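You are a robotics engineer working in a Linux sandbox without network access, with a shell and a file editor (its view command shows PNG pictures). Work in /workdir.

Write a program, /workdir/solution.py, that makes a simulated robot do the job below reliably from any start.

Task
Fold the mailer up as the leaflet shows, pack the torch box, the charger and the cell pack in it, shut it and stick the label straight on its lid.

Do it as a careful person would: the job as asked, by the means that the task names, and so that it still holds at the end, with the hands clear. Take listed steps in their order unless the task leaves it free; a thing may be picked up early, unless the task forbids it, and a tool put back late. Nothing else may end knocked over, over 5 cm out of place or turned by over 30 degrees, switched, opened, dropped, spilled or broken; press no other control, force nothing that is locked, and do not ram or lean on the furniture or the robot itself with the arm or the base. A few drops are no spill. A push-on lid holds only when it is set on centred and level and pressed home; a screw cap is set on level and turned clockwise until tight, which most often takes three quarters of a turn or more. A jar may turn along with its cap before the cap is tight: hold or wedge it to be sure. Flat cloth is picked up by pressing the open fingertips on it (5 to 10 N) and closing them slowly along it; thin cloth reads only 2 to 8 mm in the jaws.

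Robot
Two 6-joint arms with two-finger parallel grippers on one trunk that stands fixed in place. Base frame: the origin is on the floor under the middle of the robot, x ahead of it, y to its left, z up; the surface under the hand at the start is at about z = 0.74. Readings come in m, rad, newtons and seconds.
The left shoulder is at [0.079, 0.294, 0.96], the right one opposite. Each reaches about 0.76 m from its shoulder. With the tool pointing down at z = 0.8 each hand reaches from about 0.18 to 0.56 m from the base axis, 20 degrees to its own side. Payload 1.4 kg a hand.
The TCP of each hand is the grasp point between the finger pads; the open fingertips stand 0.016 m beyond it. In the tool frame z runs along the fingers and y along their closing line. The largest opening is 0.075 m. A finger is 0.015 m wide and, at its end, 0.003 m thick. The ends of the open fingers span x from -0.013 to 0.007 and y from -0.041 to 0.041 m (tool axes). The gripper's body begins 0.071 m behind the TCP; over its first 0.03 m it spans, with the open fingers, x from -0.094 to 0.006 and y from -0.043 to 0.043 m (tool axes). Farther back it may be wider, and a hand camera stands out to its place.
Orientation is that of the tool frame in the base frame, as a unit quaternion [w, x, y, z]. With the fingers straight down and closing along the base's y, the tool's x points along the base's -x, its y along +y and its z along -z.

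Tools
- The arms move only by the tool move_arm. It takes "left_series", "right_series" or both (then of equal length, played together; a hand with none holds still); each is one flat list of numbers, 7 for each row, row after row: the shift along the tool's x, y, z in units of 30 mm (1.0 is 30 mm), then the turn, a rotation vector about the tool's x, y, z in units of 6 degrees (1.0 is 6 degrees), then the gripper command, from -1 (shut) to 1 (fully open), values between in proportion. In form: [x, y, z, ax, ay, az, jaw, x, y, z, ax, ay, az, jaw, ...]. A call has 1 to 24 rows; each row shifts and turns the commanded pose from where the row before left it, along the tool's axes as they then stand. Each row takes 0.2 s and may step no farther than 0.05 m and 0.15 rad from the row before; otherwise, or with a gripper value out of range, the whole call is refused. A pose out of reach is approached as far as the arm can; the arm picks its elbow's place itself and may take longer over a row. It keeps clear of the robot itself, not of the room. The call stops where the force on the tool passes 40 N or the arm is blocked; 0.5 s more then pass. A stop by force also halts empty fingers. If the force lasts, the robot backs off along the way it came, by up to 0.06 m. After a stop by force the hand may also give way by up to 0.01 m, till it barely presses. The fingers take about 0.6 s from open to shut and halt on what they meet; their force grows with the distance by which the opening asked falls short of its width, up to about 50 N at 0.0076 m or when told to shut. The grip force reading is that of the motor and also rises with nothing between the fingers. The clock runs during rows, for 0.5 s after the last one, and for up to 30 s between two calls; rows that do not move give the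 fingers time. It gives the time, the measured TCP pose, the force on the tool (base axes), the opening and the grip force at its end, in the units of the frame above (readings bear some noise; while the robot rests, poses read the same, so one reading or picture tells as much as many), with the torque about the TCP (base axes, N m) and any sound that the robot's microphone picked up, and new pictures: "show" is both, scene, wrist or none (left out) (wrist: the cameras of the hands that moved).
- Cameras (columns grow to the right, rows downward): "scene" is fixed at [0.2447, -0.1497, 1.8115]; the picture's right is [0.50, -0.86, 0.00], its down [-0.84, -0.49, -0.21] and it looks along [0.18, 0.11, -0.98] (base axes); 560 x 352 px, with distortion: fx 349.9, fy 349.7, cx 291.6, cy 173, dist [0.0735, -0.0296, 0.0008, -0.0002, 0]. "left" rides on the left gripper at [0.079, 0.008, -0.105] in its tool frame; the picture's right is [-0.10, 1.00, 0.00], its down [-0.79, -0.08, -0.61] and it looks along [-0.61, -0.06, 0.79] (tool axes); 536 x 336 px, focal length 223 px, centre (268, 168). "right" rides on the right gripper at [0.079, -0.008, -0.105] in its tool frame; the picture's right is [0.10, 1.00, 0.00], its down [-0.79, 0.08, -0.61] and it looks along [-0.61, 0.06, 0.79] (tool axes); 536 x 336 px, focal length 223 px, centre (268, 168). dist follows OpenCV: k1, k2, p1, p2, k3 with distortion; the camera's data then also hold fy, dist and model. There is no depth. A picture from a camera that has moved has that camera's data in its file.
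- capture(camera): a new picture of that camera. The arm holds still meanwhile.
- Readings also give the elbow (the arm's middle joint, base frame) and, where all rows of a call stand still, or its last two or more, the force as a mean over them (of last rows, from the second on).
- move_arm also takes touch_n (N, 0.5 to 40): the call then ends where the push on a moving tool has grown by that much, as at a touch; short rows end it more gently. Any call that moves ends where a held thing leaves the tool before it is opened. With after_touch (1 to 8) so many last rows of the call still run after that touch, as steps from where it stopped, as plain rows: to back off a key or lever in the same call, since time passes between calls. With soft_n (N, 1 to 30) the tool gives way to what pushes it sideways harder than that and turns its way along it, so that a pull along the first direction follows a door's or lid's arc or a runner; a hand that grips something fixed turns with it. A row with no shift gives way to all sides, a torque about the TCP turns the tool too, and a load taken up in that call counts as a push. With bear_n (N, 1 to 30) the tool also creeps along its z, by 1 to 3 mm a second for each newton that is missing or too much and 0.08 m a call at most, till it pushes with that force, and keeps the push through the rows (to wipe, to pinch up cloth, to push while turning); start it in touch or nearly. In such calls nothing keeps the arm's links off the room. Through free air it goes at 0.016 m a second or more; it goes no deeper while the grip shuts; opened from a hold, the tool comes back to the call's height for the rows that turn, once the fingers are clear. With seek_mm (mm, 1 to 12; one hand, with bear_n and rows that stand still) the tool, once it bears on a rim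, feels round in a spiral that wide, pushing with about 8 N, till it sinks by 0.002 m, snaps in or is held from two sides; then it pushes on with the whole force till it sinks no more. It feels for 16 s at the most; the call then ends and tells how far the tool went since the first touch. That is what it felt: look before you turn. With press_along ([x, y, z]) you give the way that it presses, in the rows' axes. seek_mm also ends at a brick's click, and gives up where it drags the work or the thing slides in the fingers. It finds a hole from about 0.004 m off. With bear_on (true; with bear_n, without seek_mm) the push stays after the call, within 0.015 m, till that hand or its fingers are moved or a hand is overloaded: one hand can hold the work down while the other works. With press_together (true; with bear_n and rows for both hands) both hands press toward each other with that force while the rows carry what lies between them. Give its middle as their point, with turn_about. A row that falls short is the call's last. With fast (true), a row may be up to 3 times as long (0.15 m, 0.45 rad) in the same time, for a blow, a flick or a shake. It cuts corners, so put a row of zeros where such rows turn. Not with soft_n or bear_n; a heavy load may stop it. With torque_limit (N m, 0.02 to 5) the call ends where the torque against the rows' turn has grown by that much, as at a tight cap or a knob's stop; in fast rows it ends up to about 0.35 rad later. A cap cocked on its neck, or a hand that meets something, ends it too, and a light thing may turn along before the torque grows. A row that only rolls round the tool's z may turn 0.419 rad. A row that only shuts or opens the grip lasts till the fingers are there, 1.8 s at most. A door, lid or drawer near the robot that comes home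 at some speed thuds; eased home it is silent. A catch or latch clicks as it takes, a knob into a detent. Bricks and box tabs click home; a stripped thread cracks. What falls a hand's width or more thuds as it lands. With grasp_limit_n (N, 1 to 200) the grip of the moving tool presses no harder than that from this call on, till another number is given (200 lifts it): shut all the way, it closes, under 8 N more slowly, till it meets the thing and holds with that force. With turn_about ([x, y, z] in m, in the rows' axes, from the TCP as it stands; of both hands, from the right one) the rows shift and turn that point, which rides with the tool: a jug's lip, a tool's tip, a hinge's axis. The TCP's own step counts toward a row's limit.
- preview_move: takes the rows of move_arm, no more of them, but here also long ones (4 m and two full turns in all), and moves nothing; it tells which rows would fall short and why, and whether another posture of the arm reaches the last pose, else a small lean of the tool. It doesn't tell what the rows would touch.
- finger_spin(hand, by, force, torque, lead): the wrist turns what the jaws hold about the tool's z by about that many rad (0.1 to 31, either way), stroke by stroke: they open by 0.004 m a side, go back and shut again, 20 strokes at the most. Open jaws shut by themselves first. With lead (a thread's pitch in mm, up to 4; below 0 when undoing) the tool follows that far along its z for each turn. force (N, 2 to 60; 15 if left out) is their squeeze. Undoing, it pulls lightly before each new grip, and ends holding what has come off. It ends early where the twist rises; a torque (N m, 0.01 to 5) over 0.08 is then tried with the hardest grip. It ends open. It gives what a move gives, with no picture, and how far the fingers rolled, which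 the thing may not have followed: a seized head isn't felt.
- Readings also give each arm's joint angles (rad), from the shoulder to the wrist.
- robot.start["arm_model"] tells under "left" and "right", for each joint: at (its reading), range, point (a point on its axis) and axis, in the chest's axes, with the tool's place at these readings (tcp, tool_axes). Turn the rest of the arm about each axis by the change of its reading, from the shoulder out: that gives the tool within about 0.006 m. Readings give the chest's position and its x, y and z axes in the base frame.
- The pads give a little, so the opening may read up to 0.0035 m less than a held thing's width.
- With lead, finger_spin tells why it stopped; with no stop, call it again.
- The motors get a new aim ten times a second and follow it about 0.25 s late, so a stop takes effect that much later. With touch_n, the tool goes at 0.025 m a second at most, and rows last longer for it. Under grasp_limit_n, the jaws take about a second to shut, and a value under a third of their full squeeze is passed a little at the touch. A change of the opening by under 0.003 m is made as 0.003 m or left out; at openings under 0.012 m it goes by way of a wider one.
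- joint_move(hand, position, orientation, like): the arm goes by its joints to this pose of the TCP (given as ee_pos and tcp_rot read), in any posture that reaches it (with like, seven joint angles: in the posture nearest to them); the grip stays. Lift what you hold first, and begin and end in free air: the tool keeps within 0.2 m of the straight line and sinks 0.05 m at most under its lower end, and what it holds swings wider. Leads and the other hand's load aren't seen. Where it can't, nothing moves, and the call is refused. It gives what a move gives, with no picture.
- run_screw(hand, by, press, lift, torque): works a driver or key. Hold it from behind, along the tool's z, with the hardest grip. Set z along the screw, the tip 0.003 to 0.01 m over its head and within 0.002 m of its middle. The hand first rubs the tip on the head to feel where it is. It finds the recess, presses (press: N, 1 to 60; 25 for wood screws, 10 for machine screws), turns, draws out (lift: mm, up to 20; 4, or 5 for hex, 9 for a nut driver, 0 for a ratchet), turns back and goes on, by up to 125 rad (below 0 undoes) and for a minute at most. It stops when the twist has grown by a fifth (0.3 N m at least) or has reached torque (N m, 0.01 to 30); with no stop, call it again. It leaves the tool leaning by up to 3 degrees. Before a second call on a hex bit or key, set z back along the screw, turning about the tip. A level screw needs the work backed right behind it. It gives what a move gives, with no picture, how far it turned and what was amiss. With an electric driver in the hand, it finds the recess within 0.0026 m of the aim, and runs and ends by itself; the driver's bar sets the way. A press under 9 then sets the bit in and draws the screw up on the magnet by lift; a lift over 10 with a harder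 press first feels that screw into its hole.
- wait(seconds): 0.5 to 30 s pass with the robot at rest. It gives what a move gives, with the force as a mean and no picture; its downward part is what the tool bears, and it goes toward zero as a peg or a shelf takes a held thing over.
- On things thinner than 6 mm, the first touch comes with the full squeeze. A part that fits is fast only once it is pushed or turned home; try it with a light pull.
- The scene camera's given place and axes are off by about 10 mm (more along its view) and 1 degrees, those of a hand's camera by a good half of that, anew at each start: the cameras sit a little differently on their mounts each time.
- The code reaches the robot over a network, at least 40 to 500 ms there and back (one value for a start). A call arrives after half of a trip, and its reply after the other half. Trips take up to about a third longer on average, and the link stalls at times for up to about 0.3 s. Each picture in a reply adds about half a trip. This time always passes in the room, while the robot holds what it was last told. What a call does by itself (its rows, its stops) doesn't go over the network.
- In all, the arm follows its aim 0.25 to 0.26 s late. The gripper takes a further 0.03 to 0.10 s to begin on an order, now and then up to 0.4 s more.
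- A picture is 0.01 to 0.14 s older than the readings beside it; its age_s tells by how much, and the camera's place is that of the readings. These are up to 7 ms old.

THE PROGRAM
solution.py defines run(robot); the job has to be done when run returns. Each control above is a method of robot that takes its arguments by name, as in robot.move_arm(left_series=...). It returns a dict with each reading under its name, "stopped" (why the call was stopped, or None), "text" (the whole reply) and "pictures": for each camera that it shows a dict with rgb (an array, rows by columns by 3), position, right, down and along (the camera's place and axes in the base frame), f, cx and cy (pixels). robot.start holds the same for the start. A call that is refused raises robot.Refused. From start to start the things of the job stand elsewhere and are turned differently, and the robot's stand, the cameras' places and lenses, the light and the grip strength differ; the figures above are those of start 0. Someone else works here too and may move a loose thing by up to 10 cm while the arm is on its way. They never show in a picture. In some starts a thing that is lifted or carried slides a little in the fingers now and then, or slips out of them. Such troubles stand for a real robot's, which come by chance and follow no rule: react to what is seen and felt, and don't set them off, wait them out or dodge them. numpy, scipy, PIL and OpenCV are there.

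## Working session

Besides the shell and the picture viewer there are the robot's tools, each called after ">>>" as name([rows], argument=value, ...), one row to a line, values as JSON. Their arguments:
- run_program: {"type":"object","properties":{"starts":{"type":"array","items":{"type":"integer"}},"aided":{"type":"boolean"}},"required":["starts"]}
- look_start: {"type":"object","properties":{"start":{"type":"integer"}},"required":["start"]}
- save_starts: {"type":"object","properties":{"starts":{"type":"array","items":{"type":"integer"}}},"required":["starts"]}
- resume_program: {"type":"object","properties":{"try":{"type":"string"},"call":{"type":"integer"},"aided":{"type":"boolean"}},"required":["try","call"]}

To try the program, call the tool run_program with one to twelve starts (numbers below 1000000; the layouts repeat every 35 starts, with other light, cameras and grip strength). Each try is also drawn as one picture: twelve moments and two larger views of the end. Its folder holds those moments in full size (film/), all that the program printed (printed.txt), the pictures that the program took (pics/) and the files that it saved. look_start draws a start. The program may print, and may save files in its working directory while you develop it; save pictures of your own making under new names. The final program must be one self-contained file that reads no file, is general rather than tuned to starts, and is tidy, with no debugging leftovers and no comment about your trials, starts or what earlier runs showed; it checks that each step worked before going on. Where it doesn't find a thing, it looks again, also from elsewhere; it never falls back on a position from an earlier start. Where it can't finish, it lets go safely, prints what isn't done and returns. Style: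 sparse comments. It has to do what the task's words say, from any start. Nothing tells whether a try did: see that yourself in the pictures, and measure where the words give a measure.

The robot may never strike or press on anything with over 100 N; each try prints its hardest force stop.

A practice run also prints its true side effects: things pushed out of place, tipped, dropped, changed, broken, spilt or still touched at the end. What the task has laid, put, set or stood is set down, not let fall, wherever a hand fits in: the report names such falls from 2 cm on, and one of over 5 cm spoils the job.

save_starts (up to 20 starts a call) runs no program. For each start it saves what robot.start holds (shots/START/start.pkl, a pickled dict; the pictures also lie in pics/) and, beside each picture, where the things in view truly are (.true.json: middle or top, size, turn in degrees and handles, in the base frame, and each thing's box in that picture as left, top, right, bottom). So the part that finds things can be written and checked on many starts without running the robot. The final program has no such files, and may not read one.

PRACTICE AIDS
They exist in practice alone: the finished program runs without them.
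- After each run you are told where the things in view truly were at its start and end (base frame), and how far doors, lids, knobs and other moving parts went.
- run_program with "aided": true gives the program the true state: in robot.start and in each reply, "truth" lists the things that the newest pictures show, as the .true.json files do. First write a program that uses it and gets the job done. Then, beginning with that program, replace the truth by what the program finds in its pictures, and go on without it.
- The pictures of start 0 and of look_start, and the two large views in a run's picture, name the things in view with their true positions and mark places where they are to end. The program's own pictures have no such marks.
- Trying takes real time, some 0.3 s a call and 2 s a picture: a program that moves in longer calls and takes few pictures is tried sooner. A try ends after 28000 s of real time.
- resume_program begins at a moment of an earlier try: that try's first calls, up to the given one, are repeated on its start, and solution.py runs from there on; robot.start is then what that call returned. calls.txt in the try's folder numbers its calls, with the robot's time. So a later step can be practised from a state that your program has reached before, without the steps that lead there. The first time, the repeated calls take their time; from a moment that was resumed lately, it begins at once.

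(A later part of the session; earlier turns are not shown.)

>>> run_program(starts=[1,4,9,17,7], aided=true)

```text
start 1: the program ran to its end; ended at 441 s after 220 calls; force stops 1, the hardest at 40 N; side effects: sp mailer right front ear is still touched; sp mailer back is still touched; sp mailer right back ear is still touched; sp mailer left side is still touched; sp mailer left inner is still touched; picture: runs/101_start1/film.png
truly, at the start (base frame, m): mailer middle [0.411, 0.055, 0.741], turned -83.0 degrees; torch box middle [0.312, 0.351, 0.753], turned 141.0 degrees; mailer inside top [0.415, 0.055, 0.743], turned -83.0 degrees; charger middle [0.607, 0.314, 0.751], turned 164.0 degrees; cell pack middle [0.317, -0.252, 0.752], turned -79.0 degrees; label middle [0.479, -0.366, 0.815], turned -77.0 degrees; mailer right front ear middle [0.334, -0.078, 0.741], turned to -0.0 degrees (shut 90.0, open 0.0); mailer right wall top middle [0.43, -0.109, 0.741], turned to 0.0 degrees (shut 90.0, open 0.0); mailer right inner wall middle [0.434, -0.143, 0.741], turned to 0.0 degrees (shut 90.0, open 0.0); mailer right outer wall middle [0.426, -0.075, 0.741], turned to 0.0 degrees (shut 90.0, open 0.0); mailer left front ear middle [0.306, 0.166, 0.741], turned to -0.0 degrees (shut 90.0, open 0.0); mailer front wall middle [0.319, 0.044, 0.741], turned to 0.0 degrees (shut 90.0, open 0.0); mailer left outer wall middle [0.396, 0.184, 0.741], turned to 0.0 degrees (shut 90.0, open 0.0); mailer left wall top middle [0.392, 0.218, 0.741], turned to 0.0 degrees (shut 90.0, open 0.0); mailer left inner wall middle [0.388, 0.252, 0.741], turned to 0.0 degrees (shut 90.0, open 0.0); mailer right back ear middle [0.517, -0.056, 0.741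], turned to 0.0 degrees (shut 90.0, open 0.0)
truly, at the end (base frame, m): mailer middle [0.482, 0.017, 0.742], turned -92.0 degrees; torch box middle [0.312, 0.351, 0.753], turned 141.0 degrees; charger middle [0.555, 0.38, 0.751], turned 100.0 degrees; cell pack middle [0.352, -0.249, 0.752], turned 100.0 degrees; label middle [0.479, -0.366, 0.815], turned -77.0 degrees; mailer right back ear middle [0.513, -0.079, 0.773], turned to 90.6 degrees (shut 90.0, open 0.0); mailer left wall top middle [0.486, 0.113, 0.808], turned to 28.2 degrees (shut 90.0, open 0.0); mailer left outer wall middle [0.486, 0.115, 0.773], turned to 90.4 degrees (shut 90.0, open 0.0); mailer left inner wall middle [0.485, 0.097, 0.838], turned to -0.1 degrees (shut 90.0, open 0.0); mailer left back ear middle [0.52, 0.109, 0.772], turned to 92.4 degrees (shut 90.0, open 0.0); mailer right outer wall middle [0.478, -0.113, 0.743], turned to 0.1 degrees (shut 90.0, open 0.0); mailer right wall top middle [0.476, -0.148, 0.743], turned to 0.0 degrees (shut 90.0, open 0.0); mailer left front ear middle [0.423, 0.111, 0.782], turned to 95.3 degrees (shut 90.0, open 0.0); mailer left lid wing middle [0.543, 0.08, 0.866], turned to 158.1 degrees (shut 90.0, open 0.0); mailer back wall middle [0.544, 0.014, 0.774], turned to 89.4 degrees (shut 90.0, open 0.0); mailer right front ear middle [0.416, -0.072, 0.783], turned to 97.6 degrees (shut 90.0, open 0.0)
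truly, parts that move: mailer right front ear turns from 90 (shut) to 0 (open) degrees: -0 at the start, -0 to 169.7 on the way, 97.6 at the end; mailer right wall top turns from 90 (shut) to 0 (open) degrees: 0 at the start, 0 to 0 on the way, 0 at the end; mailer right inner wall turns from 90 (shut) to 0 (open) degrees: 0 at the start, 0 to 0 on the way, -0 at the end; mailer right outer wall turns from 90 (shut) to 0 (open) degrees: 0 at the start, 0 to 2.1 on the way, 0.1 at the end; mailer left front ear turns from 90 (shut) to 0 (open) degrees: -0 at the start, -0 to 171.2 on the way, 95.3 at the end; mailer front wall turns from 90 (shut) to 0 (open) degrees: 0 at the start, 0 to 87.9 on the way, 49.5 at the end; mailer left outer wall turns from 90 (shut) to 0 (open) degrees: 0 at the start, -0.1 to 91.1 on the way, 90.4 at the end; mailer left wall top turns from 90 (shut) to 0 (open) degrees: 0 at the start, 0 to 55.2 on the way, 28.2 at the end
ENDED Stuck('could not lock a side wall')

start 4: the program ran to its end; ended at 478 s after 298 calls; force stops 0; side effects: none; picture: runs/101_start4/film.png
truly, at the start (base frame, m): mailer middle [0.496, 0.15, 0.741], turned 121.0 degrees; torch box middle [0.302, 0.296, 0.753], turned -10.0 degrees; mailer inside top [0.493, 0.148, 0.743], turned 121.0 degrees; charger middle [0.577, 0.391, 0.751], turned -52.0 degrees; cell pack middle [0.285, -0.137, 0.752], turned 34.0 degrees; label middle [0.506, -0.225, 0.815], turned -78.0 degrees; mailer tuck flap middle [0.262, 0.011, 0.741], turned to -0.0 degrees (shut 90.0, open 0.0); mailer right back ear middle [0.355, 0.208, 0.741], turned to 0.0 degrees (shut 90.0, open 0.0); mailer lid middle [0.338, 0.056, 0.741], turned to -0.0 degrees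 (shut 90.0, open 0.0); mailer left lid wing middle [0.393, -0.04, 0.741], turned to 0.0 degrees (shut 90.0, open 0.0); mailer right lid wing middle [0.28, 0.15, 0.741], turned to 0.0 degrees (shut 90.0, open 0.0); mailer right inner wall middle [0.394, 0.321, 0.741], turned to 0.0 degrees (shut 90.0, open 0.0); mailer right wall top middle [0.412, 0.292, 0.741], turned to 0.0 degrees (shut 90.0, open 0.0); mailer right outer wall middle [0.43, 0.262, 0.741], turned to 0.0 degrees (shut 90.0, open 0.0); mailer back wall middle [0.416, 0.102, 0.741], turned to -0.0 degrees (shut 90.0, open 0.0); mailer left back ear middle [0.48, -0.002, 0.741], turned to 0.0 degrees (shut 90.0, open 0.0)
truly, at the end (base frame, m): mailer middle [0.422, 0.173, 0.742], turned -158.0 degrees; torch box middle [0.336, 0.501, 0.753], turned -52.0 degrees; mailer inside top [0.424, 0.17, 0.743], turned -158.0 degrees; charger middle [0.56, 0.467, 0.751], turned -70.0 degrees; cell pack middle [0.308, -0.2, 0.752], turned -33.0 degrees; label middle [0.506, -0.225, 0.815], turned -78.0 degrees; mailer back wall middle [0.457, 0.087, 0.742], turned to -0.0 degrees (shut 90.0, open 0.0); mailer front wall middle [0.388, 0.26, 0.742], turned to 0.0 degrees (shut 90.0, open 0.0); mailer right back ear middle [0.342, 0.043, 0.742], turned to 0.1 degrees (shut 90.0, open 0.0); mailer lid middle [0.49, 0.002, 0.742], turned to 0.0 degrees (shut 90.0, open 0.0); mailer right lid wing middle [0.388, -0.04, 0.742], turned to 0.1 degrees (shut 90.0, open 0.0); mailer right front ear middle [0.275, 0.213, 0.742], turned to 0.0 degrees (shut 90.0, open 0.0); mailer right outer wall middle [0.302, 0.125, 0.742], turned to 0.0 degrees (shut 90.0, open 0.0); mailer right wall top middle [0.269, 0.113,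 0.742], turned to -0.0 degrees (shut 90.0, open 0.0); mailer left front ear middle [0.502, 0.304, 0.742], turned to 0.0 degrees (shut 90.0, open 0.0); mailer tuck flap middle [0.523, -0.08, 0.742], turned to 0.0 degrees (shut 90.0, open 0.0)
truly, parts that move: mailer tuck flap turns from 90 (shut) to 0 (open) degrees: -0 at the start, -0 to -0 on the way, 0 at the end; mailer right back ear turns from 90 (shut) to 0 (open) degrees: 0 at the start, 0 to 0.1 on the way, 0.1 at the end; mailer lid turns from 90 (shut) to 0 (open) degrees: -0 at the start, -0 to -0 on the way, 0 at the end; mailer left lid wing turns from 90 (shut) to 0 (open) degrees: 0 at the start, 0 to 0.1 on the way, 0.1 at the end; mailer right lid wing turns from 90 (shut) to 0 (open) degrees: 0 at the start, 0 to 0.1 on the way, 0.1 at the end; mailer right inner wall turns from 90 (shut) to 0 (open) degrees: 0 at the start, 0 to 0 on the way, -0 at the end; mailer right wall top turns from 90 (shut) to 0 (open) degrees: 0 at the start, 0 to 0 on the way, -0 at the end; mailer right outer wall turns from 90 (shut) to 0 (open) degrees: 0 at the start, 0 to 0 on the way, 0 at the end
ENDED Stuck('could not fold up the back wall')

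start 9: the program ran to its end; ended at 326 s after 199 calls; force stops 0; side effects: sp mailer right front ear is still touched; sp mailer right back ear is still touched; picture: runs/101_start9/film.png
truly, at the start (base frame, m): mailer middle [0.335, 0.061, 0.741], turned -92.0 degrees; torch box middle [0.37, 0.479, 0.753], turned -96.0 degrees; mailer inside top [0.339, 0.061, 0.743], turned -92.0 degrees; charger middle [0.268, 0.321, 0.751], turned -28.0 degrees; cell pack middle [0.323, -0.251, 0.752], turned -175.0 degrees; label middle [0.483, -0.166, 0.815], turned -111.0 degrees; mailer right front ear middle [0.24, -0.059, 0.741], turned to -0.0 degrees (shut 90.0, open 0.0); mailer right outer wall middle [0.331, -0.069, 0.741], turned to 0.0 degrees (shut 90.0, open 0.0); mailer right wall top middle [0.33, -0.104, 0.741], turned to 0.0 degrees (shut 90.0, open 0.0); mailer right inner wall middle [0.329, -0.138, 0.741], turned to 0.0 degrees (shut 90.0, open 0.0); mailer front wall middle [0.242, 0.063, 0.741], turned to 0.0 degrees (shut 90.0, open 0.0); mailer right back ear middle [0.423, -0.064, 0.741], turned to 0.0 degrees (shut 90.0, open 0.0); mailer left wall top middle [0.339, 0.225, 0.741], turned to 0.0 degrees (shut 90.0, open 0.0); mailer left inner wall middle [0.34, 0.26, 0.741], turned to 0.0 degrees (shut 90.0, open 0.0); mailer left outer wall middle [0.338, 0.191, 0.741], turned to 0.0 degrees (shut 90.0, open 0.0); mailer back wall middle [0.428, 0.058, 0.741], turned to -0.0 degrees (shut 90.0, open 0.0)
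truly, at the end (base frame, m): mailer middle [0.367, 0.134, 0.743], turned -77.0 degrees; torch box middle [0.368, 0.548, 0.753], turned -51.0 degrees; mailer inside top [0.371, 0.135, 0.745], turned -77.0 degrees; cell pack middle [0.323, -0.251, 0.752], turned -175.0 degrees; label middle [0.483, -0.166, 0.815], turned -111.0 degrees; mailer right back ear middle [0.425, 0.051, 0.778], turned to 90.4 degrees (shut 90.0, open 0.0); mailer right outer wall middle [0.398, 0.008, 0.746], turned to 0.4 degrees (shut 90.0, open 0.0); mailer left front ear middle [0.282, 0.221, 0.781], turned to 71.6 degrees (shut 90.0, open 0.0); mailer right wall top middle [0.406, -0.026, 0.747], turned to 0.0 degrees (shut 90.0, open 0.0); mailer left lid wing middle [0.397, 0.243, 0.867], turned to 64.0 degrees (shut 90.0, open 0.0); mailer back wall middle [0.43, 0.15, 0.775], turned to 84.2 degrees (shut 90.0, open 0.0); mailer right front ear middle [0.328, 0.03, 0.786], turned to 93.5 degrees (shut 90.0, open 0.0); mailer left back ear middle [0.381, 0.238, 0.774], turned to 85.5 degrees (shut 90.0, open 0.0); mailer right lid wing middle [0.466, 0.046, 0.868], turned to -1.3 degrees (shut 90.0, open 0.0); mailer right inner wall middle [0.414, -0.059, 0.747], turned to 0.0 degrees (shut 90.0, open 0.0); mailer front wall middle [0.287, 0.115, 0.766], turned to 46.7 degrees (shut 90.0, open 0.0)
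truly, parts that move: mailer right front ear turns from 90 (shut) to 0 (open) degrees: -0 at the start, -0 to 171.4 on the way, 93.5 at the end; mailer right outer wall turns from 90 (shut) to 0 (open) degrees: 0 at the start, 0 to 1 on the way, 0.4 at the end; mailer right wall top turns from 90 (shut) to 0 (open) degrees: 0 at the start, 0 to 0 on the way, 0 at the end; mailer right inner wall turns from 90 (shut) to 0 (open) degrees: 0 at the start, 0 to 0 on the way, 0 at the end; mailer front wall turns from 90 (shut) to 0 (open) degrees: 0 at the start, 0 to 90.5 on the way, 46.7 at the end; mailer right back ear turns from 90 (shut) to 0 (open) degrees: 0 at the start, -2.7 to 172 on the way, 90.4 at the end; mailer left wall top turns from 90 (shut) to 0 (open) degrees: 0 at the start, 0 to 1.1 on the way, 1 at the end; mailer left inner wall turns from 90 (shut) to 0 (open) degrees: 0 at the start, 0 to 0 on the way, -0 at the end
ENDED Stuck('could not fold in an ear')

start 17: the program ran to its end; ended at 226 s after 117 calls; force stops 0; side effects: none; picture: runs/101_start17/film.png
truly, at the start (base frame, m): mailer middle [0.375, 0.008, 0.741], turned -106.0 degrees; torch box middle [0.353, 0.31, 0.753], turned 34.0 degrees; mailer inside top [0.378, 0.007, 0.743], turned -106.0 degrees; charger middle [0.646, 0.305, 0.751], turned -141.0 degrees; cell pack middle [0.312, -0.443, 0.752], turned -22.0 degrees; label middle [0.475, -0.364, 0.815], turned -88.0 degrees; mailer right wall top middle [0.329, -0.151, 0.741], turned to 0.0 degrees (shut 90.0, open 0.0); mailer right inner wall middle [0.32, -0.184, 0.741], turned to 0.0 degrees (shut 90.0, open 0.0); mailer right outer wall middle [0.339, -0.117, 0.741], turned to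 0.0 degrees (shut 90.0, open 0.0); mailer right front ear middle [0.253, -0.085, 0.741], turned to -0.0 degrees (shut 90.0, open 0.0); mailer right back ear middle [0.429, -0.135, 0.741], turned to 0.0 degrees (shut 90.0, open 0.0); mailer front wall middle [0.285, 0.033, 0.741], turned to 0.0 degrees (shut 90.0, open 0.0); mailer left front ear middle [0.32, 0.151, 0.741], turned to -0.0 degrees (shut 90.0, open 0.0); mailer left outer wall middle [0.41, 0.133, 0.741], turned to 0.0 degrees (shut 90.0, open 0.0); mailer left wall top middle [0.42, 0.166, 0.741], turned to 0.0 degrees (shut 90.0, open 0.0); mailer back wall middle [0.464, -0.018, 0.741], turned to -0.0 degrees (shut 90.0, open 0.0)
truly, at the end (base frame, m): mailer middle [0.374, 0.028, 0.741], turned -108.0 degrees; mailer inside top [0.378, 0.027, 0.743], turned -108.0 degrees; charger middle [0.533, 0.372, 0.751], turned -88.0 degrees; cell pack middle [0.312, -0.443, 0.752], turned -22.0 degrees; label middle [0.475, -0.364, 0.815], turned -88.0 degrees; mailer lid middle [0.479, -0.005, 0.855], turned to 1.1 degrees (shut 90.0, open 0.0); mailer tuck flap middle [0.511, -0.015, 0.936], turned to -1.2 degrees (shut 90.0, open 0.0); mailer right lid wing middle [0.445, -0.11, 0.856], turned to 0.0 degrees (shut 90.0, open 0.0); mailer back wall middle [0.445, 0.006, 0.771], turned to 66.5 degrees (shut 90.0, open 0.0); mailer left lid wing middle [0.507, 0.101, 0.858], turned to 13.9 degrees (shut 90.0, open 0.0); mailer right back ear middle [0.408, -0.111, 0.769], turned to -1.2 degrees (shut 90.0, open 0.0); mailer left back ear middle [0.478, 0.123, 0.771], turned to 8.0 degrees (shut 90.0, open 0.0); mailer right outer wall middle [0.335, -0.095, 0.742], turned to 0.1 degrees (shut 90.0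, open 0.0); mailer front wall middle [0.286, 0.057, 0.742], turned to 1.1 degrees (shut 90.0, open 0.0); mailer left outer wall middle [0.414, 0.152, 0.742], turned to 0.0 degrees (shut 90.0, open 0.0); mailer right wall top middle [0.324, -0.129, 0.742], turned to 0.0 degrees (shut 90.0, open 0.0)
truly, parts that move: mailer right wall top turns from 90 (shut) to 0 (open) degrees: 0 at the start, 0 to 0 on the way, 0 at the end; mailer right inner wall turns from 90 (shut) to 0 (open) degrees: 0 at the start, 0 to 0 on the way, -0 at the end; mailer right outer wall turns from 90 (shut) to 0 (open) degrees: 0 at the start, 0 to 0.1 on the way, 0.1 at the end; mailer right front ear turns from 90 (shut) to 0 (open) degrees: -0 at the start, -0 to 0.7 on the way, 0.7 at the end; mailer right back ear turns from 90 (shut) to 0 (open) degrees: 0 at the start, -3.2 to 0 on the way, -1.2 at the end; mailer front wall turns from 90 (shut) to 0 (open) degrees: 0 at the start, 0 to 1.1 on the way, 1.1 at the end; mailer left front ear turns from 90 (shut) to 0 (open) degrees: -0 at the start, -0 to 0.1 on the way, 0.1 at the end; mailer left outer wall turns from 90 (shut) to 0 (open) degrees: 0 at the start, 0 to 0 on the way, 0 at the end
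ENDED Stuck('the left arm cannot get through')

start 7: the program ran to its end; ended at 593 s after 285 calls; force stops 0; side effects: sp mailer back is still touched; sp mailer right back ear is still touched; sp mailer left inner is still touched; picture: runs/101_start7/film.png
truly, at the start (base frame, m): mailer middle [0.445, 0.086, 0.741], turned -103.0 degrees; torch box middle [0.595, 0.38, 0.753], turned -136.0 degrees; mailer inside top [0.449, 0.085, 0.743], turned -103.0 degrees; charger middle [0.378, 0.364, 0.751], turned -20.0 degrees; cell pack middle [0.411, -0.438, 0.752], turned 168.0 degrees; label middle [0.649, -0.372, 0.815], turned -94.0 degrees; mailer front wall middle [0.354, 0.107, 0.741], turned to 0.0 degrees (shut 90.0, open 0.0); mailer left front ear middle [0.384, 0.226, 0.741], turned to -0.0 degrees (shut 90.0, open 0.0); mailer right front ear middle [0.327, -0.012, 0.741], turned to -0.0 degrees (shut 90.0, open 0.0); mailer left outer wall middle [0.475, 0.212, 0.741], turned to 0.0 degrees (shut 90.0, open 0.0); mailer right outer wall middle [0.415, -0.041, 0.741], turned to 0.0 degrees (shut 90.0, open 0.0); mailer left wall top middle [0.483, 0.246, 0.741], turned to 0.0 degrees (shut 90.0, open 0.0); mailer right wall top middle [0.407, -0.075, 0.741], turned to 0.0 degrees (shut 90.0, open 0.0); mailer left inner wall middle [0.491, 0.28, 0.741], turned to 0.0 degrees (shut 90.0, open 0.0); mailer back wall middle [0.535, 0.064, 0.741], turned to -0.0 degrees (shut 90.0, open 0.0); mailer right inner wall middle [0.399, -0.108, 0.741], turned to 0.0 degrees (shut 90.0, open 0.0)
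truly, at the end (base frame, m): mailer middle [0.469, 0.045, 0.742], turned -95.0 degrees; torch box middle [0.528, 0.392, 0.753], turned -81.0 degrees; mailer inside top [0.473, 0.045, 0.743], turned -95.0 degrees; charger middle [0.338, 0.386, 0.751], turned -75.0 degrees; cell pack middle [0.411, -0.438, 0.752], turned 168.0 degrees; label middle [0.649, -0.372, 0.815], turned -94.0 degrees; mailer right back ear middle [0.496, -0.055, 0.773], turned to 84.9 degrees (shut 90.0, open 0.0); mailer left wall top middle [0.477, 0.142, 0.808], turned to 13.3 degrees (shut 90.0, open 0.0); mailer left inner wall middle [0.475, 0.113, 0.824], turned to 52.9 degrees (shut 90.0, open 0.0); mailer right outer wall middle [0.458, -0.084, 0.742], turned to 0.4 degrees (shut 90.0, open 0.0); mailer left outer wall middle [0.477, 0.143, 0.773], turned to 90.4 degrees (shut 90.0, open 0.0); mailer left lid wing middle [0.537, 0.104, 0.866], turned to 168.8 degrees (shut 90.0, open 0.0); mailer right wall top middle [0.456, -0.119, 0.742], turned to 0.0 degrees (shut 90.0, open 0.0); mailer left front ear middle [0.419, 0.142, 0.782], turned to 96.3 degrees (shut 90.0, open 0.0); mailer back wall middle [0.531, 0.04, 0.773], turned to 88.7 degrees (shut 90.0, open 0.0); mailer right front ear middle [0.403, -0.044, 0.783], turned to 90.5 degrees (shut 90.0, open 0.0)
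truly, parts that move: mailer front wall turns from 90 (shut) to 0 (open) degrees: 0 at the start, 0 to 89.1 on the way, 51.3 at the end; mailer left front ear turns from 90 (shut) to 0 (open) degrees: -0 at the start, -0 to 172 on the way, 96.3 at the end; mailer right front ear turns from 90 (shut) to 0 (open) degrees: -0 at the start, -0 to 171.9 on the way, 90.5 at the end; mailer left outer wall turns from 90 (shut) to 0 (open) degrees: 0 at the start, -0.1 to 91.5 on the way, 90.4 at the end; mailer right outer wall turns from 90 (shut) to 0 (open) degrees: 0 at the start, 0 to 1.2 on the way, 0.4 at the end; mailer left wall top turns from 90 (shut) to 0 (open) degrees: 0 at the start, 0 to 19.5 on the way, 13.3 at the end; mailer right wall top turns from 90 (shut) to 0 (open) degrees: 0 at the start, 0 to 0 on the way, 0 at the end; mailer left inner wall turns from 90 (shut) to 0 (open) degrees: 0 at the start, 0 to 70.8 on the way, 52.9 at the end
ENDED Stuck('could not lock a side wall')
```

```bash
cd /workdir; ls; wc -l lib.py card.py see.py world.py eyes.py hands.py sites.py job.py job2.py devh.py; ls runs | tail -20
```

```text
b.sh
cal1.py
cal2.py
calibs.py
cam.py
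card.py
clr.py
crop.py
dev.py
devh.py
dry.py
dry2.py
eyes.py
geo.py
hands.py
job.py
job2.py
layouts.pkl
lib.py
m1.py
m2.py
m3.py
m4.py
m5.py
m6.py
mk.sh
mont.py
old
opt1.py
opt2.py
opt3.py
outl.py
pb.py
pics
poses.pkl
pr.sh
rec.py
res.py
resume.py
runs
see.py
shots
sites.py
solution.py
start0
stats.py
t1.py
t2.py
t3.py
t4.py
t5.py
ti.py
tp.py
v
world.py
xl.py
  282 lib.py
   65 card.py
  296 see.py
   85 world.py
  224 eyes.py
  186 hands.py
  130 sites.py
  332 job.py
  195 job2.py
  116 devh.py
 1911 total
097_start1
097_start16
097_start22
097_start9
098_start1
098_start18
098_start26
099_start1
099_start21
099_start31
099_start6
100_start1
100_start17
100_start4
100_start9
101_start1
101_start17
101_start4
101_start7
101_start9
```

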